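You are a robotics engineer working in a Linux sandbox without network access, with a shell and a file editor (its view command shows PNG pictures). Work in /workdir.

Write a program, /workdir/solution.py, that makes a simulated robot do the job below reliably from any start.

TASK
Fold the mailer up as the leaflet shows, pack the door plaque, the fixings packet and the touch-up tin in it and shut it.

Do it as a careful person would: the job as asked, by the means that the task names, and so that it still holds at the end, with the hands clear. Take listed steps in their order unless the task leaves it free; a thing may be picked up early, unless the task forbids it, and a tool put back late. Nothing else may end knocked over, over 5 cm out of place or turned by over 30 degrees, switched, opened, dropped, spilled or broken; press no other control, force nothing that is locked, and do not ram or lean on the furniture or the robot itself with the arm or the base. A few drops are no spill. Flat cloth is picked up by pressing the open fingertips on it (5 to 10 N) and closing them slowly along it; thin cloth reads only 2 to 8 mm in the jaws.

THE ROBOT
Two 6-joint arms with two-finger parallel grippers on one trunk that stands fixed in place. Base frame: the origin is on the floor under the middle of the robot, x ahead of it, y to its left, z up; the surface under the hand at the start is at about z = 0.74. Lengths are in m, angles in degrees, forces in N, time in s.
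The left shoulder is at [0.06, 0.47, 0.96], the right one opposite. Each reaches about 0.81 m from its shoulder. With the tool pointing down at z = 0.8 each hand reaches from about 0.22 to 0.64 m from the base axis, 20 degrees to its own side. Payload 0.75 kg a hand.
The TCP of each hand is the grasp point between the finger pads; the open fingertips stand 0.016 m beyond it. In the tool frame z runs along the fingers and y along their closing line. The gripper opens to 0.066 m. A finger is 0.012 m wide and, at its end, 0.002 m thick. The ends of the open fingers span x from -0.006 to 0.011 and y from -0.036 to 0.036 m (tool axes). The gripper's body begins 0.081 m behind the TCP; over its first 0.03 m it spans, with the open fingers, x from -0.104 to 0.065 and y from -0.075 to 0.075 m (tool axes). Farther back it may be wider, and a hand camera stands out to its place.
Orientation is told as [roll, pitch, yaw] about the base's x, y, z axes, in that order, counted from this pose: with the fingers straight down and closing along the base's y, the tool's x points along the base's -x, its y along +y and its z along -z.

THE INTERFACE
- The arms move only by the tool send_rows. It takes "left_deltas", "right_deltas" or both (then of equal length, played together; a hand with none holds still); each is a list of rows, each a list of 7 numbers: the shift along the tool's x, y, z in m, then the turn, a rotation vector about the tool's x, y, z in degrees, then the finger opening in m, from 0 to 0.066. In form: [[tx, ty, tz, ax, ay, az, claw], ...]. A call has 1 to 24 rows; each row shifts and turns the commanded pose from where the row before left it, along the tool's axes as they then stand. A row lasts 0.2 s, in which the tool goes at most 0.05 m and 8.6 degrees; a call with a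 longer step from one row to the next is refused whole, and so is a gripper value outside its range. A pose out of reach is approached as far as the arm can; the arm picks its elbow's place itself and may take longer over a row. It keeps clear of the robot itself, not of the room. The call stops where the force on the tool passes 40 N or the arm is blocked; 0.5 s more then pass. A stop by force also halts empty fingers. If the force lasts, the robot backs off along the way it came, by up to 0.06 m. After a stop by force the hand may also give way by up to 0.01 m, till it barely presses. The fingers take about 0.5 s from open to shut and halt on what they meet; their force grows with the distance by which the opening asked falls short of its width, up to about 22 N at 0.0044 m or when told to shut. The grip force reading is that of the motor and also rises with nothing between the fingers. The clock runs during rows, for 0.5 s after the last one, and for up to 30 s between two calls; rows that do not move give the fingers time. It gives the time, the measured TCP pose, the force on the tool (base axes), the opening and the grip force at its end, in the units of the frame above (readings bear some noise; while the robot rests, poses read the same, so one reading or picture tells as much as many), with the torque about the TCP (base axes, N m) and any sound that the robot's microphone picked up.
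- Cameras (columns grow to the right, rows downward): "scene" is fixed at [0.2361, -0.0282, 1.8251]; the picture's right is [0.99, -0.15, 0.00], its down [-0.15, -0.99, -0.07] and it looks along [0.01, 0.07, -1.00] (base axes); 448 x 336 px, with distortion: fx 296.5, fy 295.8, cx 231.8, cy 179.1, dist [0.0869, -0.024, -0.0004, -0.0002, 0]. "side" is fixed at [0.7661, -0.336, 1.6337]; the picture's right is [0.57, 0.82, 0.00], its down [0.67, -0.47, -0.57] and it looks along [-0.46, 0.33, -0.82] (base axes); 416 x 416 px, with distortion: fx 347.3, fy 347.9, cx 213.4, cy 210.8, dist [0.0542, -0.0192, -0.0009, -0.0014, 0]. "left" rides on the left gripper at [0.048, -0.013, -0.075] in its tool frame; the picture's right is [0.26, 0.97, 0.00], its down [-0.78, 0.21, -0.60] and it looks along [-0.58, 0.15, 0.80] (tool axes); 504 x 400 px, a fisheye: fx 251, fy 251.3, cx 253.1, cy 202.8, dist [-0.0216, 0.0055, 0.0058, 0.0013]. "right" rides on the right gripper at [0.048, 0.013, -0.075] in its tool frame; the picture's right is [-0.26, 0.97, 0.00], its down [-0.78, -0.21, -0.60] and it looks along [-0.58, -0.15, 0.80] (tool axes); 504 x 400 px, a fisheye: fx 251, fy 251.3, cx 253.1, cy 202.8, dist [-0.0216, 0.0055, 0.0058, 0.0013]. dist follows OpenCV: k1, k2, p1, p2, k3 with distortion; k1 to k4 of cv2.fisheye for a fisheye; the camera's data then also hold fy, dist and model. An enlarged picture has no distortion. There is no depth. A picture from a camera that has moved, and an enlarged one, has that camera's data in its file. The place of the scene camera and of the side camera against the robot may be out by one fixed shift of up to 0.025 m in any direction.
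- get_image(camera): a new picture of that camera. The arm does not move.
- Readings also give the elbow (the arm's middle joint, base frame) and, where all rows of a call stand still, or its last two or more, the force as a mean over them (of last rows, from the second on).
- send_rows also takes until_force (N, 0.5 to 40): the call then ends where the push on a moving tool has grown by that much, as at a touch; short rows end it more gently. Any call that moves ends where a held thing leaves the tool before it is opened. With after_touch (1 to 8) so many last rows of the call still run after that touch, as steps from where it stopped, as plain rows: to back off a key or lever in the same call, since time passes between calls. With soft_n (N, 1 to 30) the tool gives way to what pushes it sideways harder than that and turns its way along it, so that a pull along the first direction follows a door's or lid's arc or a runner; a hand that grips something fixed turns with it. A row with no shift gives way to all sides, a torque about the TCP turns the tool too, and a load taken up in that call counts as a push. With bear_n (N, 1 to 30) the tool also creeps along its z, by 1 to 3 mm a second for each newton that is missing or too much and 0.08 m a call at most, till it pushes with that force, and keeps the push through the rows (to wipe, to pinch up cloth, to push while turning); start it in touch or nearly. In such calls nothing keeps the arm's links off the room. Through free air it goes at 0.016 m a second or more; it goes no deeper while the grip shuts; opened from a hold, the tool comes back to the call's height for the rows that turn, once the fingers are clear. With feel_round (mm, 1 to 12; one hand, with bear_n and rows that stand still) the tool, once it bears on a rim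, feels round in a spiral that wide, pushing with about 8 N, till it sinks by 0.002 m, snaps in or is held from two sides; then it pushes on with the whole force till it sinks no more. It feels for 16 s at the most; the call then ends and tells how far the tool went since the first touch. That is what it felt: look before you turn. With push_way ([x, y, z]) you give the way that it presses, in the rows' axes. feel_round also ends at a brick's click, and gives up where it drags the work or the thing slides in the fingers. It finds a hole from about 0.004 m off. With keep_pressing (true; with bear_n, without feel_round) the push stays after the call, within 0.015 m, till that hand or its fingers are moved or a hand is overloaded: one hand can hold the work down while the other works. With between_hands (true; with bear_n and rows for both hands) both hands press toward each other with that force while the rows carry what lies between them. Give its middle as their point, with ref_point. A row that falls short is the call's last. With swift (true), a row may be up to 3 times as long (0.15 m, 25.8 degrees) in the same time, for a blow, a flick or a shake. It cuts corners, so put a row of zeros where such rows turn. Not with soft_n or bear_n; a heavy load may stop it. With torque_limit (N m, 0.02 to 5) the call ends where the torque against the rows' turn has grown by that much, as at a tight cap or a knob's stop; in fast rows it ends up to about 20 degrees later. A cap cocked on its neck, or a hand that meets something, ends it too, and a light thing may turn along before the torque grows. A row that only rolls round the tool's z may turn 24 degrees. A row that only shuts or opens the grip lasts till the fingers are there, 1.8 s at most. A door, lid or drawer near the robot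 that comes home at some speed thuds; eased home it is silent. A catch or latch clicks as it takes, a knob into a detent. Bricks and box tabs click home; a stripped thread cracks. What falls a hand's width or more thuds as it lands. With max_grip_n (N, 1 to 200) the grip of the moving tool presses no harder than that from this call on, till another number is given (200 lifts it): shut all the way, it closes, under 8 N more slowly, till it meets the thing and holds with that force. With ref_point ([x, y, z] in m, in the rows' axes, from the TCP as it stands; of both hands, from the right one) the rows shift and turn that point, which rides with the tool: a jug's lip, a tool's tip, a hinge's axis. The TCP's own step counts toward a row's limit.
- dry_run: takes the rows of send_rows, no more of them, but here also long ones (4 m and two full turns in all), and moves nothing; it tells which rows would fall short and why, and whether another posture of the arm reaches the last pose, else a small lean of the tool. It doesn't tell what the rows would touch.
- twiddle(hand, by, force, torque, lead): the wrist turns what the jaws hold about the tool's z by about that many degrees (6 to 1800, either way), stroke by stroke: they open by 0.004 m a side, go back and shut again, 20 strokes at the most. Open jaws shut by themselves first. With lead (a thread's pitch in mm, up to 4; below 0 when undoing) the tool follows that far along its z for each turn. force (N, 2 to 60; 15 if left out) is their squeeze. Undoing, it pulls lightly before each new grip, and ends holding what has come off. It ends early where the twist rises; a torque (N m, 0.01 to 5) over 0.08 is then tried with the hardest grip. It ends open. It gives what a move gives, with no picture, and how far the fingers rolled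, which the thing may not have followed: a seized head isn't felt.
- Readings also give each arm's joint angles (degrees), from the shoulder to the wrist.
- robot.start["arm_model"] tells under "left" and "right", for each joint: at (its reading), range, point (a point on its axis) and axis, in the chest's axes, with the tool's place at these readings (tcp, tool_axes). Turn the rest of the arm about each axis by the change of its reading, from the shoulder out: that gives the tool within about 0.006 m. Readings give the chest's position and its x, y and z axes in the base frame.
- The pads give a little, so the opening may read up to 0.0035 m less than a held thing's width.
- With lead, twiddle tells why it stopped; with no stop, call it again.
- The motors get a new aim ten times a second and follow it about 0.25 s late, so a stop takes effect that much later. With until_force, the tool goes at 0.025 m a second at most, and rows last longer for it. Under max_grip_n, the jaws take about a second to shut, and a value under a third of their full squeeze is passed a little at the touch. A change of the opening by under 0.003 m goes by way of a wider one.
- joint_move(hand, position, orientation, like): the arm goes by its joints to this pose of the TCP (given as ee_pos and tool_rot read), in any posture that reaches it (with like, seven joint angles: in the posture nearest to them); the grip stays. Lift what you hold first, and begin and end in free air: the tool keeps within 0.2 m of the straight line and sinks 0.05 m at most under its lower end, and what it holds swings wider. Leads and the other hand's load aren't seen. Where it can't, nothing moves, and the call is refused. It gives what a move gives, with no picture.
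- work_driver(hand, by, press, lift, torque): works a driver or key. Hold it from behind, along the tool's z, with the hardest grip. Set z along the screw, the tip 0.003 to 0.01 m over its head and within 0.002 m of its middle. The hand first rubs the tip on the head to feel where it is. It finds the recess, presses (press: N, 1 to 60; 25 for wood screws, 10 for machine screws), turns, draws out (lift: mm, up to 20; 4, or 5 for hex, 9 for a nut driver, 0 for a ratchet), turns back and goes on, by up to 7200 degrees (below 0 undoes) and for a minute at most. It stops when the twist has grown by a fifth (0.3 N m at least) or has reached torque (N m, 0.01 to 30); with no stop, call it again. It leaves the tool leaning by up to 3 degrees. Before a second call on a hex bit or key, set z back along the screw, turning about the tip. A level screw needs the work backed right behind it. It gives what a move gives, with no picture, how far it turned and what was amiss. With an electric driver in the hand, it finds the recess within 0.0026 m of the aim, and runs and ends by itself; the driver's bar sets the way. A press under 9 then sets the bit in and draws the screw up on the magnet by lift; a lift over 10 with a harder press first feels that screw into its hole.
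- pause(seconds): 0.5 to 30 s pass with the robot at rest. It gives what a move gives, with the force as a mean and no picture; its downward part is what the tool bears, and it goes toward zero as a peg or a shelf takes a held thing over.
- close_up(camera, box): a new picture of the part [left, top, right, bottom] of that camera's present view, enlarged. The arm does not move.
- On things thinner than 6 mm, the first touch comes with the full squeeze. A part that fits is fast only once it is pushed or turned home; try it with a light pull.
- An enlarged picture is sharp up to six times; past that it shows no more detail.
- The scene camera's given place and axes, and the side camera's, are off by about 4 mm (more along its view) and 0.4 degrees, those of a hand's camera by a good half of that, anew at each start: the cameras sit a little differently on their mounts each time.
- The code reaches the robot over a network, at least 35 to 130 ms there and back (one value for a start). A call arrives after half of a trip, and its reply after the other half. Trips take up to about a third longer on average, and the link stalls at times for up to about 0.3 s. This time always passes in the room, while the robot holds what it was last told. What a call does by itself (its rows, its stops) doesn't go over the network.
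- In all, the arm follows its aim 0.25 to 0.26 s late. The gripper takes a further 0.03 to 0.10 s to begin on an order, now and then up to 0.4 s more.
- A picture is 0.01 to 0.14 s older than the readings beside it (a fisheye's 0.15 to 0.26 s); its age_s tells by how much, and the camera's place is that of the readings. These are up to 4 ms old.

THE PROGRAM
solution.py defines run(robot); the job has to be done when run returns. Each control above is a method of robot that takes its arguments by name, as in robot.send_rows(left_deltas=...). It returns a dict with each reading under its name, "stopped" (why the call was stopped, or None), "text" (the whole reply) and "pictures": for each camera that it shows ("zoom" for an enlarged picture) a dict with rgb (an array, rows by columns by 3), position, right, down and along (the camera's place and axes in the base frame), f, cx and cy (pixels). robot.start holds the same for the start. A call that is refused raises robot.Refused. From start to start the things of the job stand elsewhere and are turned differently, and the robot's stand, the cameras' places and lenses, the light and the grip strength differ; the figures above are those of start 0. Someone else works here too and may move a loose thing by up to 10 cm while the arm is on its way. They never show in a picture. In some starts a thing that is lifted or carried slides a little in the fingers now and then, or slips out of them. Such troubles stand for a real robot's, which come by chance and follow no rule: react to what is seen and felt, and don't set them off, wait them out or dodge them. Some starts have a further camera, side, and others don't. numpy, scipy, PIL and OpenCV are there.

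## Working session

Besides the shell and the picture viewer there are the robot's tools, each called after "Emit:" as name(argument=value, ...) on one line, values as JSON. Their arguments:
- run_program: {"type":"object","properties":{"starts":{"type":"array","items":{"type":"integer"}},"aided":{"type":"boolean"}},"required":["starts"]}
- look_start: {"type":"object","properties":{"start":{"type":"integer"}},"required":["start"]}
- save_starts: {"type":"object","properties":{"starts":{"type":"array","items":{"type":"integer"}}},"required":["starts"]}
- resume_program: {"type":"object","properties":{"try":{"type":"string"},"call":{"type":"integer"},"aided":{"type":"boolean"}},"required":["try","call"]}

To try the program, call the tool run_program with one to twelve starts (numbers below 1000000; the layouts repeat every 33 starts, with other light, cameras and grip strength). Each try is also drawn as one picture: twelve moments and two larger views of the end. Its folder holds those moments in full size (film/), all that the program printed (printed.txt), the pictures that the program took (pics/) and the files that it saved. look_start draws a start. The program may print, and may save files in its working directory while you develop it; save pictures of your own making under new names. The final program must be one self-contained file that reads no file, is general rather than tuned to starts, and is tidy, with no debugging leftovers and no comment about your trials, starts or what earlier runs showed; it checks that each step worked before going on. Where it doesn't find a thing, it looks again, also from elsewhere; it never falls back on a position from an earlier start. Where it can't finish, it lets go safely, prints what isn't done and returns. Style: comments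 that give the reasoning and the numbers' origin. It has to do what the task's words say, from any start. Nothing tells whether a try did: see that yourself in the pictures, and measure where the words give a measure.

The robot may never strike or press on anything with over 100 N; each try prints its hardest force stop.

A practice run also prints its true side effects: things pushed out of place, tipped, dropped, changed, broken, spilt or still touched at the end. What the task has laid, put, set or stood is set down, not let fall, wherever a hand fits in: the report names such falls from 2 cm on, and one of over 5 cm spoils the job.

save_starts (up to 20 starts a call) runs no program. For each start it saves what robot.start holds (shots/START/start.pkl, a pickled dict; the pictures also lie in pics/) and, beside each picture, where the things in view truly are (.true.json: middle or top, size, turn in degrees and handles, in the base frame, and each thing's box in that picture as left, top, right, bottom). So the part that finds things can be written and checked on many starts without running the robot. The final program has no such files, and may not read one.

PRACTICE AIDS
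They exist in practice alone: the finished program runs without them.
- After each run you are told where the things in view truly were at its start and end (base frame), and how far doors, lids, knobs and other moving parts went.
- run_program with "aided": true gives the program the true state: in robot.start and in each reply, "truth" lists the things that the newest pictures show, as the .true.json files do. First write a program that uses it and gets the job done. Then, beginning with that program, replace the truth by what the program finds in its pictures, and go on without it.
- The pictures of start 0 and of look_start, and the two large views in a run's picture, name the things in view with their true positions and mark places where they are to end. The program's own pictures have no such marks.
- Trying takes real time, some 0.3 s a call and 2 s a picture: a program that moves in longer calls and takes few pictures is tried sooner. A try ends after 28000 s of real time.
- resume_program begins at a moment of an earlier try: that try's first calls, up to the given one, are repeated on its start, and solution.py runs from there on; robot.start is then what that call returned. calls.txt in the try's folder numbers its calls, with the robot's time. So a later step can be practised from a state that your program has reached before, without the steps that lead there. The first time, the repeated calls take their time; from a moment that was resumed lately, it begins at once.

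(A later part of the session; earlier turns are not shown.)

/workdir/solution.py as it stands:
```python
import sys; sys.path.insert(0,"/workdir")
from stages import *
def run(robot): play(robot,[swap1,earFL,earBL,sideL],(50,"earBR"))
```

```bash
cd /workdir; ls; wc -l *.py; cat tools/sol.sh; cat stages.py
```

```text
__pycache__
cache
chk.py
core.py
dev.py
dry.py
har.py
lib0.py
pics
runs
shots
solution.py
stages.py
start0
tools
view
vis.py
vis2.py
  112 chk.py
  268 core.py
   86 dev.py
   34 dry.py
   83 har.py
   81 lib0.py
    3 solution.py
  134 stages.py
  110 vis.py
   58 vis2.py
  969 total
#!/bin/bash
# usage: sol.sh "a,b,c" [run ck]
R=""; [ -n "$2" ] && R=",($2,\"$3\")"
printf 'import sys; sys.path.insert(0,"/workdir")\nfrom stages import *\ndef run(robot): play(robot,[%s]%s)\n' "$1" "$R" > /workdir/solution.py
cd /workdir && python3 -c "import solution"
from har import *
u=unit([.348,.937,0]); E=np.array([112,205.9,0])
def place(s): goto(s,Box(.30,-.025,np.radians(-110)))
def P(s,th,d,l=15,N=0,up=0,z=None,t=-1):
    Q=RX(th); p=Q@(E+u*d-[0,54,-t])+[0,54,1.5]
    if z is not None: p[2]=z
    return s.box.pose(p,tilt(l,69.6),-u,.04,-1,-N*Q@u+up*Q[:,2])
def H1(s,h,F=0): return s.box.pose((54,38,h),tilt(30,215),[-.6,.8,0],F=(0,0,-F))
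def hold1(s):
    B=s.B
    B.move(left=[H1(s,60),H1(s,30)],right=[P(s,0,8,5,z=60),P(s,0,8,5,z=30)],free=True); see(s)
    B.move(left=[H1(s,12)],right=[P(s,0,8,5,z=12)],free=True); B.settle('left','right'); B.move(left=[H1(s,6),H1(s,6,14),None],step=.003); st(s,'held',force=True); s.h=H1(s,6,14); fix(s)
K=('back','lid','wingR','earBR','front')
def back1(s):
    B=s.B; p=lambda tag:st(s,tag,K,f=(None,-1)); N,l=12,5
    B.move(right=[P(s,0,5,l,z=4),P(s,0,4,l,z=0),P(s,0,4,l,z=0,up=-3),None,P(s,0,-1,l,z=0,N=N,up=-2),None,P(s,0,-1,l,z=0,N=N,up=-6),None],step=.004); p('dig')
    B.move(right=[P(s,t,-1,l+t/2,N=N,up=1+t/20) for t in(0,3,6,9,12,15,18,21,24,27)]+[None]*5); p('up')
    B.move(right=[P(s,t,-1,l+t/2,N=N*t/27) for t in(22,17,12,8)]+[P(s,7,8,10)]); p('let go')
def back2(s):
    B=s.B; p=lambda tag:st(s,tag,K,f=(None,-1))
    B.move(right=[P(s,0,10,35,z=8),P(s,0,6,35,z=1),P(s,0,6,35,z=1,up=-3),None,P(s,0,-7,35,z=1,up=-2,N=2),None],step=.006); p('under')
    A=lambda t,most=0:P(s,t,-7,38,t=-3,up=torque(t,most,.4)/.145)
    B.move(right=[A(t) for t in range(4,31,4)]); p(30)
    B.move(right=[A(t) for t in range(34,71,4)]+[None]*10); p(70)
    B.move(right=[A(t,70) for t in range(66,33,-4)]+[P(s,33,25,38,t=-8)]); p('rest')
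    B.move(left=[H1(s,6),H1(s,60),s.box.pose((-110,0,90),tilt(15,180),[-1,0,0])],right=[P(s,40,50,30),s.box.pose((170,100,150),tilt(15,0),[-1,0,0]),s.box.pose((110,0,90),tilt(15,0),[-1,0,0])]); fix(s)
def out(s): goto(s,Box(.415,-.03,np.radians(-95)))
def H2(s,h,F=0): return s.box.pose((50,-15,h),*ori(40,245,30),F=(0,0,-F))
def FK(s,th,X=76,r=58,t=-1.5,load=0,m=45,g=.036,off=None,k=.48,alpha=None):
    al,o=[np.interp(th,[15,28,40,50,65,85,100,115,145],v) for v in([26,28,30,32,34,35,35,34,32],[25,20,10,3,-5,-14,-22,-30,-42])]
    return notch(s.box,th,X,r,alpha or al,o if off is None else off,g,t,m,.3*(th>60),k,load=load)
def back3(s):
    B=s.B; p=lambda tag:st(s,tag,K,f=(None,1)); r0=angs(s)['back']; A=lambda *a,**k:FK(s,*a,**k)
    B.move(left=[H2(s,60),H2(s,30)],right=[A(r0,150,85,40),A(r0,125,80,-6)],free=True); see(s)
    B.move(left=[H2(s,14)],right=[A(r0,112,76,-9)],free=True); B.settle('left','right'); B.move(left=[H2(s,7),H2(s,7,14),None],step=.003); fix(s); p('held')
    B.move(right=[A(r0,76,57,-9),None],step=.008); p('in')
    B.move(right=[A(t,t=np.interp(t,[r0,50],[-9,-1.5]),load=1) for t in np.linspace(r0,115,18)[1:]]); p(115)
    def D(th,load=1,m=0):
        q=A(min(th,135),t=-1.5); tip=s.box.p(*(RX(th)@[76,56,-1.5]+[0,54,1.5])); a=np.radians(th); Fv=load*torque(th,m,.48)/(.056*(-np.cos(a)+.35*np.sin(a)))
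        return (tip-q[1]@(TIP+[0,.018,0]),q[1],.036,s.box.R@[0,-.35*Fv,-Fv])
    ex(s,'back','earBR','wingR',back=135,lid=-25)
    B.move(right=[A(122,load=1.1),A(129,load=1.2),D(136,1.2),D(138,1.2),None]); p(138)
    B.move(left=[H2(s,7),s.box.pose((35,-45,35),*ori(40,245,30)),s.box.pose((-60,-75,45),*ori(40,225,30)),s.box.pose((-190,-70,70),*ori(35,200,30))]); p('alone')
    ex(s,'back','earBR','wingR',back=162,lid=-15)
    B.move(right=[D(t) for t in range(142,165,4)]+[None]*2); p(162); shot(s,(40,0,30),70)
    B.take(B.robot.pause(seconds=2)); p('held')
    B.move(right=[D(t,m=162) for t in range(156,131,-6)]+[A(t,m=162,load=1) for t in np.linspace(125,86,7)]); p(86); ex(s,back=86); see(s); fix(s)
def FR(s,th,r,l,mu=15,g=.066,N=0,up=0,z=None,t=-1.5,X=-25,h='left'):
    Q=rot([np.radians(l),0,0])@rot([0,SG[h]*np.radians(mu),0]); p=arc((X,-54),(0,-1),th,r,t)
    if z is not None: p[2]=z
    a=np.radians(th); return s.box.pose(p,Q@[0,0,-1],Q@[0,-SG[h],0],g,SG[h],np.array([0,N*np.cos(a)+up*np.sin(a),up*np.cos(a)-N*np.sin(a)]))
KF=('front','back','lid','earFL','earFR','outerL')
def tilt1(s):
    B=s.B; p=lambda tag:st(s,tag,KF,f=(-1,1)); A=lambda *a,**k:FK(s,*a,alpha=45,**k)
    ex(s,'back','lid','earBR','wingR',back=86)
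    B.move(right=[A(86,72,52,g=g,off=o) for g,o in((.036,-8),(.028,-4),(.02,-2),(.012,-2),(.004,-2))]+[(*A(86,72,52,g=.003,off=-2)[:2],0),None,None]); p('pinched'); print(B.arm['right'].opening)
    B.move(left=[FR(s,0,80,22,z=100),FR(s,0,75,20,z=40)],right=[None,(*A(64,72,52,g=.003,off=0)[:2],0)]); see(s); p('tilted')
    ex(s,'back','lid','earBR','wingR','front')
    B.move(left=[FR(s,0,72,18,z=8),FR(s,0,47,25,z=6),None],step=.012); p('under')
    B.move(right=[A(73,72,52,g=.003,off=-2),A(73,72,52,t=-12,g=.024,off=-2),None,A(73,140,95,t=-12,g=.024,off=-2)],step=.015); see(s); p('let go')
def H4(s,h,F=0): return s.box.pose((5+.3*max(h-25,0),-12,h),*ori(40,-5,0),F=(0,0,-F))
def front2(s):
    B=s.B; p=lambda tag:st(s,tag,KF,f=(-1,0),force=True); ex(s,'front',back=75)
    B.move(right=[s.box.pose((175,60,120),*ori(45,10,60)),s.box.pose((110,-20,120),*ori(40,-5,0)),H4(s,70),H4(s,28)],free=True); see(s); p('above')
    B.move(right=[H4(s,7),H4(s,7,12),None],step=.006); p('held'); ex(s,'front',back=83,front=55)
    def C(t,r,l,g=.066,load=1): f=load*torque(t,0,.48)/.065; return FR(s,t,r,l,g=g,up=f,N=.3*f,t=-4*(t<50)-1.5)
    B.move(left=[C(t,48,l) for t,l in((15,26),(22,27),(30,28),(38,28),(46,28),(52,28),(58,27))]+[C(60,r,26) for r in(42,36,30)]); p('raised')
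    B.move(left=[C(60,30,27,g) for g in(.056,.046,.036,.026,.016,.006)]+[(*C(60,30,27,.003)[:2],0),None,None]); p('pinched'); print(B.arm['left'].opening)
    B.move(right=[H4(s,7),H4(s,70),s.box.pose((150,-20,110),*ori(40,-5,0))]); p('off'); ex(s,'front',front=90)
    B.move(left=[G(s,t,d) for t,d in((63,2),(70,3),(78,6),(86,10),(86,16))]+[None]); see(s); p('upright')
def G(s,th,down=8,X=-25,h='left',lead=4,g=None,r=33,mu=17,lift=0):
    p=FR(s,th,r,90-th-lead,mu,g=g or .003,X=X,h=h,t=-(g or .003)*500); d=s.box.R@[0,108-np.sqrt(108**2-lift**2),lift]/1000
    return (p[0]+d,p[1],g or 0,np.array([0,0,-down]))
def EAR(s,h,sy,th,e1,r,e3,g,F=(0,0)):
    """inner finger's tip in the wall's frame (e1 from the ear's hinge)"""
    sx=SG[h]; a=np.radians(th); E1=np.array([sx,0,0.]); E2=np.array([0,sy*np.cos(a),np.sin(a)]); E3=np.array([0,-sy*np.sin(a),np.cos(a)])
    al,o=np.radians([29,-5] if sy>0 else [40,-9]); ax=(E1*np.cos(al)+E2*np.sin(al))*np.cos(o)-E3*np.sin(o); f=sx*sy
    return s.box.pose(np.array([sx*89.9,sy*54,1.5])+e1*E1+r*E2+e3*E3,-ax,f*E3,g,f,F[0]*E1+F[1]*E3)
def ear(s,h,sy,th,end=156):
    B=s.B; n='ear'+'FB'[sy>0]+h[0].upper(); w=('front','back')[sy>0]; fs=[None,None]; fs[h=='right']=SG[h]*sy
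    p=lambda tag:st(s,tag,(n,w,'lid','wing'+n[-1]),f=(0,fs[1]) if h=='right' else (fs[0],0)); rho,r=39,30; mv=lambda W,**k:B.move(**{h:W},**k)
    def C(ph,load=1,g=None):
        a=np.radians(ph); f=load*torque(ph,0,.16)/.039*np.interp(ph,[100,130],[1,0]); rho=np.interp(ph,[100,140],[39,28]); e1=rho*np.cos(a)+1.5*np.sin(a); e3=rho*np.sin(a)-1.5*np.cos(a)
        return EAR(s,h,sy,th,e1,r,e3,g or np.interp(ph,[70,120],[.05,(e3+2)/1000]),F=(-f*np.sin(a),f*np.cos(a)))
    ex(s); mv([EAR(s,h,sy,th,95,70,-10,.04),EAR(s,h,sy,th,70,45,-26,.04)],free=True); mv([EAR(s,h,sy,th,rho+3,r,-24,.04)],free=True); p('behind'); ex(s,n)
    for b in(0,60): mv([C(a) for a in range(b+10,b+61,10)]); p(b+60)
    mv([C(a) for a in(130,140,150,end)]+[None]*2); p('shut'); print(B.arm[h].opening)
    B.take(B.robot.pause(seconds=2)); p('held')
    mv([C(a,0) for a in(150,135,120,105,90)]+[EAR(s,h,sy,th,35,r+15,rho,.05),EAR(s,h,sy,th,80,75,20,.05)]); ex(s,**{n:90}); see(s); p('rest')
def earFR(s): fix(s); ear(s,'right',-1,85)
def earBR(s): fix(s); ear(s,'right',1,84)
def earFL(s): fix(s); ear(s,'left',-1,85)
def earBL(s): fix(s); ear(s,'left',1,84)
def PARK(s,h): return s.box.pose((SG[h]*175,-40,110),*ori(40,90-SG[h]*95,0),.04)
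def ungrip(s,h,X):
    B=s.B; ex(s,'front'); mv=lambda W,**k:B.move(**{h:W},**k); A=lambda *a,**k:G(s,*a,X=X,h=h,**k)
    mv([A(80,6),A(70,0,lead=2),A(55,0,lead=0),A(55,0,lead=0,g=.03),None,A(55,0,lead=0,g=.03,r=85),PARK(s,h)]); ex(s,front=52); see(s); fix(s); st(s,'let go')
def grip(s,h,X):
    B=s.B; mv=lambda W,**k:B.move(**{h:W},**k); A=lambda *a,**k:G(s,*a,X=X,h=h,**k); th=56
    mv([A(th,0,lead=0,g=.046,r=110),A(th,0,lead=0,g=.046,r=80)],free=True); ex(s,'front'); mv([A(th,0,lead=0,g=.046),None,A(th,0,lead=0),None,None,None],step=.015); st(s,'pinched')
    mv([A(t,d) for t,d in((63,2),(70,3),(78,6),(86,10),(86,16))]+[None]); ex(s,front=86); see(s); st(s,'upright',force=True); fix(s); s.hold=(h,X)
def swap1(s): fix(s); s.B.move(right=[PARK(s,'right')]); ungrip(s,'left',-14); grip(s,'right',58)
def chain(o,t,i,c):
    """point on the outside of the inner wall, c from its hinge; direction along it; force that holds the chain so"""
    a=np.radians(np.cumsum([o,t,i])); D=np.stack([np.cos(a),np.sin(a)],1); H=np.array([93.3,1.5]); I=H+65*D[0]+6.9*D[1]; p=I+c*D[2]+1.5*np.array([D[2,1],-D[2,0]])
    arm=lambda v:[-v[1]/1000,v[0]/1000]
    F=np.linalg.lstsq([arm(p-H),arm(p-I)],[torque(o,0,.29),torque(i,0,.27)],rcond=.15)[0]
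    return p,D[2],F
def SW(s,h,tip,lean,g,F=(0,0),Y=-28,fwd=0):
    """leading (inner) finger"""
    sx=SG[h]; Q=rot([0,sx*np.radians(lean),0])@rot([np.radians(fwd),0,0])
    return s.box.pose((sx*tip[0],Y,tip[1]),Q@[0,0,-1],Q@[-1,0,0],g,sx,(sx*F[0],0,F[1]))
def side1(s,h):
    B=s.B; n=h[0].upper(); o,X=s.hold; keys=('outer'+n,'top'+n,'inner'+n,'earF'+n,'earB'+n,'back','front'); fs=(SG[h],0) if h=='left' else (0,SG[h]); p=lambda tag:st(s,tag,keys,f=fs)
    A=lambda *a,**k:G(s,*a,X=X,h=o,**k); skip=('front','outer'+n,'top'+n,'inner'+n); ex(s,*skip)
    B.move(**{o:[A(84,3),A(76,0,lift=15),A(66,0,lift=45),None],h:[SW(s,h,(230,110),40,0),SW(s,h,(245,50),44,0),SW(s,h,(243,8),46,0),None]},free=True); see(s); p('lifted'); shot(s,(SG[h]*120,0,30),80)
    B.move(**{h:[SW(s,h,(220,5),46,0),None]},step=.008); p('under')
    def C(o_,ti,lean,g=0,load=1,c=33,**k):
        Phi=o_+ti; e,d,F=chain(o_,ti/2,ti/2,65); fl=np.radians(90-(lean-26))
        if Phi<np.degrees(fl): tip=e-(65-c)*np.array([np.cos(fl),np.sin(fl)])-[1,0]
        else: tip,d,F=chain(o_,ti/2,ti/2,c)
        return SW(s,h,tip,lean,g,load*F,**k)
    B.move(**{o:[A(76,0,lift=20),A(84,4),A(88,16),None],h:[SW(s,h,(218,7),46,0),C(14,8,46),None,None]}); p('lowered')
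    mv=lambda W,**k:B.move(**{h:W},**k)
    mv([C(22,10,46),C(30,14,46),C(38,18,46),C(46,24,46)]); p('70')
    mv([C(54,30,46,.01),C(62,38,46,.025),C(69,46,45,.04,Y=-26),C(75,55,42,.05,fwd=4,Y=-24)]); p('130')
    mv([C(81,65,38,.052,fwd=8,Y=-22),C(86,76,32,.052,fwd=10,Y=-20),C(90,90,28,.05,fwd=12,Y=-20),None]); p('180'); shot(s,(SG[h]*80,0,50),60); snap(s)
    def E(ti,c,lean,over=0):
        tip,d,F=chain(90,ti/2,ti/2,c); return SW(s,h,tip,lean,(95.3-tip[0])/np.cos(np.radians(lean))/1000-over,(0,min(F[1],0)),Y=-20,fwd=12)
    mv([E(105,35,22),E(120,37,16),E(135,39,10),None]); p('225')
    mv([E(147,41,6),E(158,42,3),E(168,42,0),None]); p('258'); shot(s,(SG[h]*80,0,50),60); snap(s)
    mv([E(175,42,0),(*E(180,42,0)[:2],0),None,None,None]); p('270'); print(B.arm[h].opening)
    mv([E(180,42,0,-.0),(*E(180,42,0)[:2],.035),None,SW(s,h,(72,90),5,.035,Y=-20,fwd=12),SW(s,h,(160,110),25,.035,Y=-30,fwd=12)]); see(s); p('free'); shot(s,(SG[h]*80,0,50),60)
def sideL(s): fix(s); side1(s,'left')
```

```bash
cd /workdir; cat core.py; cat dev.py
```

```text
import numpy as np
import cv2
from scipy.optimize import least_squares
from scipy.spatial.transform import Rotation

HANDS = ("left", "right")
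TABLE = 0.74
R_DOWN = np.diag([-1.0, 1.0, -1.0])
TIP = np.array([0.003, 0.0, 0.0163])
MAX_OPEN = 0.066
JOINTS = [0, 1, 3, 4, 5, 6]
LAG = np.radians([[-0.15, -1.85, -0.3, -0.1, -0.3, -0.3], [0.15, 0.25, 0.65, 0.3, 0.1, 0.1]])


STIFFNESS = np.array([140, 170, 250, 70, 100, 30.0])


def rot(v):
    return cv2.Rodrigues(np.asarray(v, float))[0]


def rotvec(R):
    return Rotation.from_matrix(R).as_rotvec()


def unit(v):
    v = np.asarray(v, float)
    return v / np.linalg.norm(v)


def frame(z, y):
    z = unit(z)
    y = unit(np.asarray(y, float) - z * np.dot(y, z))
    return np.stack([np.cross(y, z), y, z], 1)


def project(c, P):
    P = np.atleast_2d(P) - c["position"]
    x, y, z = P @ c["right"], P @ c["down"], P @ c["along"]
    if c.get("model") == "fisheye":
        r = np.hypot(x, y) + 1e-12
        th = np.minimum(np.arctan2(r, z), 1.5)
        k = c["dist"]
        d = th * (1 + k[0] * th**2 + k[1] * th**4 + k[2] * th**6 + k[3] * th**8)
        u, v = d * x / r, d * y / r
    else:
        z = np.maximum(z, 1e-3)
        u, v = x / z, y / z
        if c.get("model") == "radial":
            k1, k2, p1, p2, k3 = c["dist"]
            r2 = np.minimum(u * u + v * v, 1.5)
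            s = 1 + k1 * r2 + k2 * r2**2 + k3 * r2**3
            u, v = (u * s + 2 * p1 * u * v + p2 * (r2 + 2 * u * u),
                    v * s + p1 * (r2 + 2 * v * v) + 2 * p2 * u * v)
    return np.stack([c["f"] * u + c["cx"], c.get("fy", c["f"]) * v + c["cy"]], 1)


def carried(c, R, t):
    """The camera after the rigid motion x -> R x + t."""
    d = dict(c, position=R @ c["position"] + t)
    for k in ("right", "down", "along"):
        d[k] = R @ c[k]
    return d


def nudged(c, x, about):
    R = rot(x[:3])
    return carried(c, R, about - R @ about + x[3:])


class Arm:
    """th: 6 joint offsets, 3 base shift, 2 base tilt, 6 camera mount"""
    PRIOR = np.r_[[0.03, 0.02, 0.02, 0.07, 0.07, 0.05], [0.01] * 3, [0.002] * 2, [0.003] * 3, [0.0025] * 3]

    def __init__(self, name, start):
        m = start["arm_model"][name]
        self.name = name
        chest, axes = np.array(start["chest position"]), np.array(start["chest axes"]).T
        self.at = np.radians(m["at"])[JOINTS]
        self.limits = np.radians(m["range"])[JOINTS]
        self.axes = [axes @ unit(m["axis"][j]) for j in JOINTS]
        self.points = [chest + axes @ m["point"][j] for j in JOINTS]
        self.tcp = chest + axes @ m["tcp"]
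        self.tool = Rotation.from_matrix(axes @ np.array(m["tool_axes"]).T).as_matrix()
        self.th = np.zeros(17)
        self.read(start)
        self.aim = self.pose_read
        self.goal_q = self.q.copy()
        self.side = np.zeros(6)
        self.push = np.zeros(3)
        self.bend = np.zeros(6)
        self.lag = LAG.copy()
        self.grip = min(self.opening, MAX_OPEN)

    def fk(self, q):
        R, t, A, O = np.eye(3), np.zeros(3), [], []
        for a, o, d in zip(self.axes, self.points, q - self.at):
            a, o = R @ a, R @ o + t
            Q = rot(a * d)
            R, t = Q @ R, Q @ (t - o) + o
            A.append(a)
            O.append(o)
        p = R @ self.tcp + t
        return p, R @ self.tool, np.vstack([np.transpose(A), np.cross(A, p - np.array(O)).T])

    def true(self, q, th=None):
        th = self.th if th is None else th
        p, R, J = self.fk(q + th[:6])
        Q = rot([th[9], th[10], 0])
        return self.points[1] + Q @ (p - self.points[1]) + th[6:9], Q @ R, J

    def ik(self, p, R, q, model=None):
        for _ in range(40):
            p1, R1, J = (model or self.true)(q)
            e = np.r_[rotvec(R @ R1.T), p - p1]
            if np.abs(e).max() < 1e-5:
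                return q
            dq = np.linalg.solve(J.T @ J + 1e-6 * np.eye(6), J.T @ e)
            q = q + dq * min(1, 0.3 / np.abs(dq).max())
        return None

    def read(self, r):
        n = self.name
        R = Rotation.from_euler("xyz", r[n + "_tool_rot"], degrees=True).as_matrix() @ R_DOWN
        self.pose_read = (np.array(r[n + "_ee_pos"]), R)
        q = np.radians(r[n + "_joint angles"])[JOINTS]
        fine = self.ik(*self.pose_read, q, self.fk)
        self.q = fine if fine is not None and np.abs(fine - q).max() < 0.01 else q
        self.opening = r[n + "_opening"]
        self.force = np.array(r[n + "_wrist_force"])

    @property
    def pose(self):
        return self.true(self.q)[:2]

    @property
    def goal(self):
        return self.true(self.goal_q)[:2]

    def in_tool(self, c):
        p, R = self.pose_read
        return carried(c, R.T, -R.T @ p)

    def camera(self, c_tool, q=None, th=None):
        th = self.th if th is None else th
        p, R, _ = self.true(self.q if q is None else q, th)
        return carried(nudged(c_tool, th[11:], c_tool["position"]), R, p)

    def row(self, q, grip, push):
        _, R, J = self.fk(q)
        bend = J.T @ np.r_[np.cross(R @ TIP, push), push] / STIFFNESS
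        self.side = np.clip(self.side + (q + bend - self.goal_q - self.bend) / np.radians(0.15), -1, 1)
        self.goal_q, self.grip, self.push, self.bend = q, grip, push, bend
        lag = self.lag[0] + (self.lag[1] - self.lag[0]) * (self.side + 1) / 2
        lag[1] *= np.hypot(*(self.aim[0] - self.points[1])[:2]) / 0.5
        p, R, _ = self.fk(q + bend + lag)
        p0, R0 = self.aim
        self.aim = (p, R)
        return [*map(float, R0.T @ (p - p0)), *map(float, np.degrees(rotvec(R0.T @ R))), float(grip)]

    def learn(self, joints, gain):
        for j in np.flatnonzero(joints & (np.abs(self.side) > 0.99)):
            k = int(self.side[j] > 0)
            self.lag[k, j] += gain * np.clip(self.goal_q[j] - self.q[j], -0.015, 0.015)
        self.lag = np.clip(self.lag, LAG - 0.025, LAG + 0.025)
        self.lag[1] = np.maximum(self.lag[1], self.lag[0] + 0.4 * (LAG[1] - LAG[0]))

    def resync(self):
        self.aim = self.pose_read
        self.goal_q = self.q.copy()
        self.side, self.push, self.bend = np.zeros(6), np.zeros(3), np.zeros(6)


class Trouble(Exception):
    pass


class Body:
    def __init__(self, robot):
        self.robot = robot
        self.reply = robot.start
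        self.arm = {h: Arm(h, robot.start) for h in HANDS}
        self.sounds = []

    def take(self, r):
        self.reply = r
        for a in self.arm.values():
            a.read(r)
        return r

    def jump(self, hand, p, R):
        a = self.arm[hand]
        q = a.ik(np.asarray(p, float), R, a.goal_q)
        p, R, _ = a.fk(q)
        rpy = Rotation.from_matrix(R @ R_DOWN).as_euler("xyz", degrees=True)
        like = np.insert(np.degrees(q), 2, 0)
        self.take(self.robot.joint_move(hand=hand, position=p.tolist(), orientation=rpy.tolist(), like=like.tolist()))
        a.aim, a.goal_q = (p, R), q
        a.side[:] = 0

    def move(self, step=0.025, turn=6.5, **ways):
        """ways: hand -> list of (p, R, opening); the hands pass their n-th waypoints together."""
        opts = {k: ways.pop(k) for k in list(ways) if k not in HANDS}
        ways = {h: w for h, w in ways.items() if w}
        state = {h: (*self.arm[h].goal, self.arm[h].grip, self.arm[h].push, self.arm[h].goal_q) for h in ways}
        plan = {h: [] for h in ways}
        for i in range(max(map(len, ways.values()))):
            legs, n = {}, 1
            for h, w in ways.items():
                p, R, g, F, _ = state[h]
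                p2, R2, g2, F2 = (*w[i], np.zeros(3))[:4] if i < len(w) and w[i] is not None else (p, R, g, F)
                legs[h] = (p2 - p, rotvec(R.T @ R2), g if g2 is None else g2, F2 - F)
                n = max(n, np.linalg.norm(legs[h][0]) / step, np.degrees(np.linalg.norm(legs[h][1])) / turn, np.linalg.norm(F2 - F) / 3)
            n = int(np.ceil(n - 1e-3))
            for h, (dp, dr, g, dF) in legs.items():
                p, R, _, F, q = state[h]
                a = self.arm[h]
                for k in range(1, n + 1):
                    q = a.ik(p + dp * k / n, R @ rot(dr * k / n), q)
                    if q is None or np.any(q < a.limits[:, 0]) or np.any(q > a.limits[:, 1]):
                        raise Trouble(f"the {h} hand cannot reach {np.round(p + dp * k / n, 3)} {q if q is None else np.degrees(q).round()}")
                    plan[h].append((q, g, F + dF * k / n))
                state[h] = (p + dp, R @ rot(dr), g, F + dF, q)
        return self.send(plan, **opts)

    def send(self, plan, free=False, **opts):
        before = {h: self.arm[h].q for h in plan}
        rows = {h: [] for h in plan}
        for steps in zip(*plan.values()):
            new = [np.array(self.arm[h].row(*x)) for h, x in zip(plan, steps)]
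            n = int(1 + max(max(np.linalg.norm(d[:3]) / 0.048, np.linalg.norm(d[3:6]) / 8.4) for d in new))
            for h, d in zip(plan, new):
                rows[h] += [[*(d[:3] @ rot(np.radians(d[3:6]) * k / n) / n).tolist(), *(d[3:6] / n).tolist(), float(d[6])] for k in range(n)]
        for k in range(0, max(map(len, rows.values())), 24):
            r = self.take(self.robot.send_rows(**{h + "_deltas": rows[h][k:k + 24] for h in rows}, **opts))
            extra = [l for l in r["text"].split("\n") if not l.startswith(("time", "left_", "right_", "chest", "stops so far")) and "joints allow" not in l]
            stopped = r["stopped"] or "out of reach" in r["text"]
            if extra:
                print("   >>", r["time"], extra)
            if stopped:
                break
        if stopped:
            for a in self.arm.values():
                a.resync()
        elif free:
            for h in plan:
                a = self.arm[h]
                last = plan[h][-1][0] - (plan[h][-2][0] if len(plan[h]) > 1 else before[h])
                a.learn((np.abs(a.q - before[h]) > np.radians(0.3)) & (np.abs(last) > np.radians(0.1)), 0.4)
        return not stopped

    def error(self, hand):
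        a = self.arm[hand]
        return a.pose[0] - a.goal[0]

    def settle(self, *hands, tol=0.0008, tries=4):
        for _ in range(tries):
            todo = [h for h in hands if np.linalg.norm(self.error(h)) > tol]
            if not todo:
                return True
            for h in todo:
                a = self.arm[h]
                e = a.goal_q - a.q
                off = np.abs(e) > np.radians([0.05, 0.05, 0.08, 0.15, 0.12, 0.3])
                a.learn(off & (e * a.side > 0), 0.9)
                a.side = np.where(off, np.sign(e), a.side)
            self.send({h: [(self.arm[h].goal_q, self.arm[h].grip, self.arm[h].push)] * 2 for h in todo})
        return False
import sys,time,pickle,os
from core import *
from vis2 import *
from vis import fit_cam
from lib0 import truth, zoom
np.set_printoptions(precision=2,suppress=True,linewidth=200)
SHORT={'front wall':'front','back wall':'back','lid':'lid','tuck flap':'tuck'}
for s,n in(('left','L'),('right','R')):
    for a,b in(('outer wall','outer'),('wall top','top'),('inner wall','inner'),('back ear','earB'),('front ear','earF'),('lid wing','wing')): SHORT[f'{s} {a}']=b+n
def tang(r): return {SHORT[n[7:]]:t['now'] for n,t in truth(r).items() if 'now' in t}
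class Box:
    def __init__(s,x,y,yaw): s.set(x,y,yaw)
    def set(s,x,y,yaw): s.o=np.array([x,y,TABLE]); s.yaw=yaw; s.R=rot([0,0,yaw])
    def p(s,*v): return s.o+s.R@np.array(v,float)/1000
    def inv(s,p): return s.R.T@(p-s.o)*1000
    def pose(s,tip,z,y,g=0,finger=0,F=(0,0,0)):
        R=s.R@frame(z,y); return (s.p(*tip)-R@(TIP+[0,finger*g/2,0]),R,g,s.R@np.array(F,float))
    def tip(s,a,finger=0):
        p,R=a.pose; return s.inv(p+R@(TIP+[0,finger*a.opening/2,0])).round(1)
def tbox(r):
    m=truth(r)['mailer']; return Box(*m['centre'][:2],np.radians(m['yaw']))
def tilt(deg,az):
    """tool axis leaning so that the hand lies toward azimuth az (box frame)"""
    a,z=np.radians(deg),np.radians(az); return np.array([-np.sin(a)*np.cos(z),-np.sin(a)*np.sin(z),-np.cos(a)])
def calibrate(B,box):
    views={h:[] for h in HANDS}; pics={h:[] for h in HANDS}
    for (x,y,z,lean,az,yaw) in((150,40,170,0,0,0),(150,110,120,15,0,-35),(190,60,90,35,0,-85),(130,-10,130,25,-40,-60),(120,150,110,20,60,10),(130,60,80,15,0,30)):
        W={}
        for h,s in(('left',-1),('right',1)):
            zz=tilt(lean,az)*[s,1,1]; yy=np.array([-np.cos(np.radians(yaw)),s*np.sin(np.radians(yaw)),0])
            W[h]=[box.pose((s*x,y,z),zz,yy,MAX_OPEN),None]
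        B.move(free=True,**W)
        for h in HANDS:
            a=B.arm[h]; ct=a.in_tool(B.robot.get_image(camera=h)['pictures'][h]); pics[h].append(ct)
            c=a.camera(ct); p=a.pose[0]; f=fit_cam(c,box.p(0,0,T),box.R,p)
            if f and f['n']>80: views[h].append((a.q.copy(),ct,f['cam'],p,sqrt_info(np.linalg.inv(f['cov'])/.5**2,np.r_[[.002]*3,[.0005]*3])))
    for h in HANDS:
        a=B.arm[h]; c=dict(pics[h][0],rgb=np.max([p['rgb'] for p in pics[h]],0)); x,H,q=fit_mount(c,a.opening)
        a.th,r=fit_arm(a,views[h],(x,sqrt_info(H/.4**2,np.r_[[.0005]*3,[.0003]*3])),box.o,box.R)
        print(h,'mount q',q,'res',r,'th',np.degrees(a.th[:6]),a.th[6:9]*1e3,np.degrees(a.th[9:14]),a.th[14:]*1e3)
    return views
def begin(robot):
    B=Body(robot); box=tbox(robot.start)
    B.move(free=True,step=.04,**{h:[(np.array([.33,s*.25,1.0]),R_DOWN,None)] for h,s in(('left',1),('right',-1))})
    key='/workdir/cache/th_%d.pkl'%int(1e4*abs(robot.start['left_ee_pos'][0])+1e7*abs(robot.start['right_ee_pos'][1]))
    if os.path.exists(key):
        for h,th in pickle.load(open(key,'rb')).items(): B.arm[h].th=th
    else:
        calibrate(B,box); pickle.dump({h:B.arm[h].th for h in HANDS},open(key.split('/')[-1],'wb'))
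    return B,box
def rep(B,box,tag='',f=(0,0)):
    r=B.reply; m=truth(r).get('mailer'); L,R=B.arm['left'],B.arm['right']
    mm='' if not m else f"M{box.inv(np.array(m['centre'])).round(0)} {m['yaw']} t{m['tilt']}"
    print(tag,r['time'],'L',box.tip(L,f[0]),(box.R.T@L.force).round(0),'R',box.tip(R,f[1]),(box.R.T@R.force).round(0),mm,' '.join(f'{k}={v:.0f}' for k,v in sorted(tang(r).items()) if abs(v)>.9))
def arc(H,u,th,r,t=0):
    """point of a flap with hinge point H, flat direction u (box frame): th degrees up, r along it, t off its mid-plane (inner side +)"""
    a=np.radians(th); u=np.array([*u,0.]); z=np.array([0,0,1.])
    return np.array([*H,1.5])+r*(u*np.cos(a)+z*np.sin(a))+t*(z*np.cos(a)-u*np.sin(a))
SG={'left':-1,'right':1}
def mir(v,s): return np.array(v,float)*[s,1,1]
def drag(B,box,to,X=125,dz=-6):
    P=lambda b,z:{h:[b.pose((s*X,0,z),mir(tilt(15,-20),s),[-1,0,0])] for h,s in SG.items()}
    B.move(**P(box,60),free=True); B.move(**P(box,12),free=True); B.move(**P(box,dz),step=.005); rep(B,box,'press')
    n=int(max(np.linalg.norm(to.o-box.o),abs(to.yaw-box.yaw)*.125)/.008)+1
    W=[P(Box(*(box.o+(to.o-box.o)*t)[:2],box.yaw+(to.yaw-box.yaw)*t),dz) for t in np.arange(1,n+1)/n]
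    B.move(**{h:[w[h][0] for w in W] for h in SG}); rep(B,to,'dragged')
    B.move(**P(to,12),step=.006); rep(B,to,'up'); B.move(**P(to,60),free=True)
    return tbox(B.reply)
LOG=[]
_take=Body.take
def take(s,r):
    _take(s,r)
    for h,a in s.arm.items():
        qc=a.ik(*a.aim,a.q,a.fk); J=a.fk(a.q)[2]
        if qc is not None: LOG.append((h,r['time'],a.q.copy(),qc,a.goal_q.copy(),a.side.copy(),J.T@np.r_[r[h+'_torque'],r[h+'_wrist_force']]))
    pickle.dump(LOG,open('log.pkl','wb'))
    return r
Body.take=take
def tipzoom(robot,a,finger,half=45,cache={}):
    h=a.name
    if h not in cache: cache[h]=Arm(h,robot.start).in_tool(robot.start['pictures'][h])
    c=nudged(cache[h],a.th[11:],cache[h]['position']); return zoom(robot,h,c,TIP+[0,finger*a.opening/2,0],half)
def seezoom(robot,a,P,half=45,cache={}):
    h=a.name
    if h not in cache: cache[h]=Arm(h,robot.start).in_tool(robot.start['pictures'][h])
    return zoom(robot,h,a.camera(cache[h]),P,half)
```

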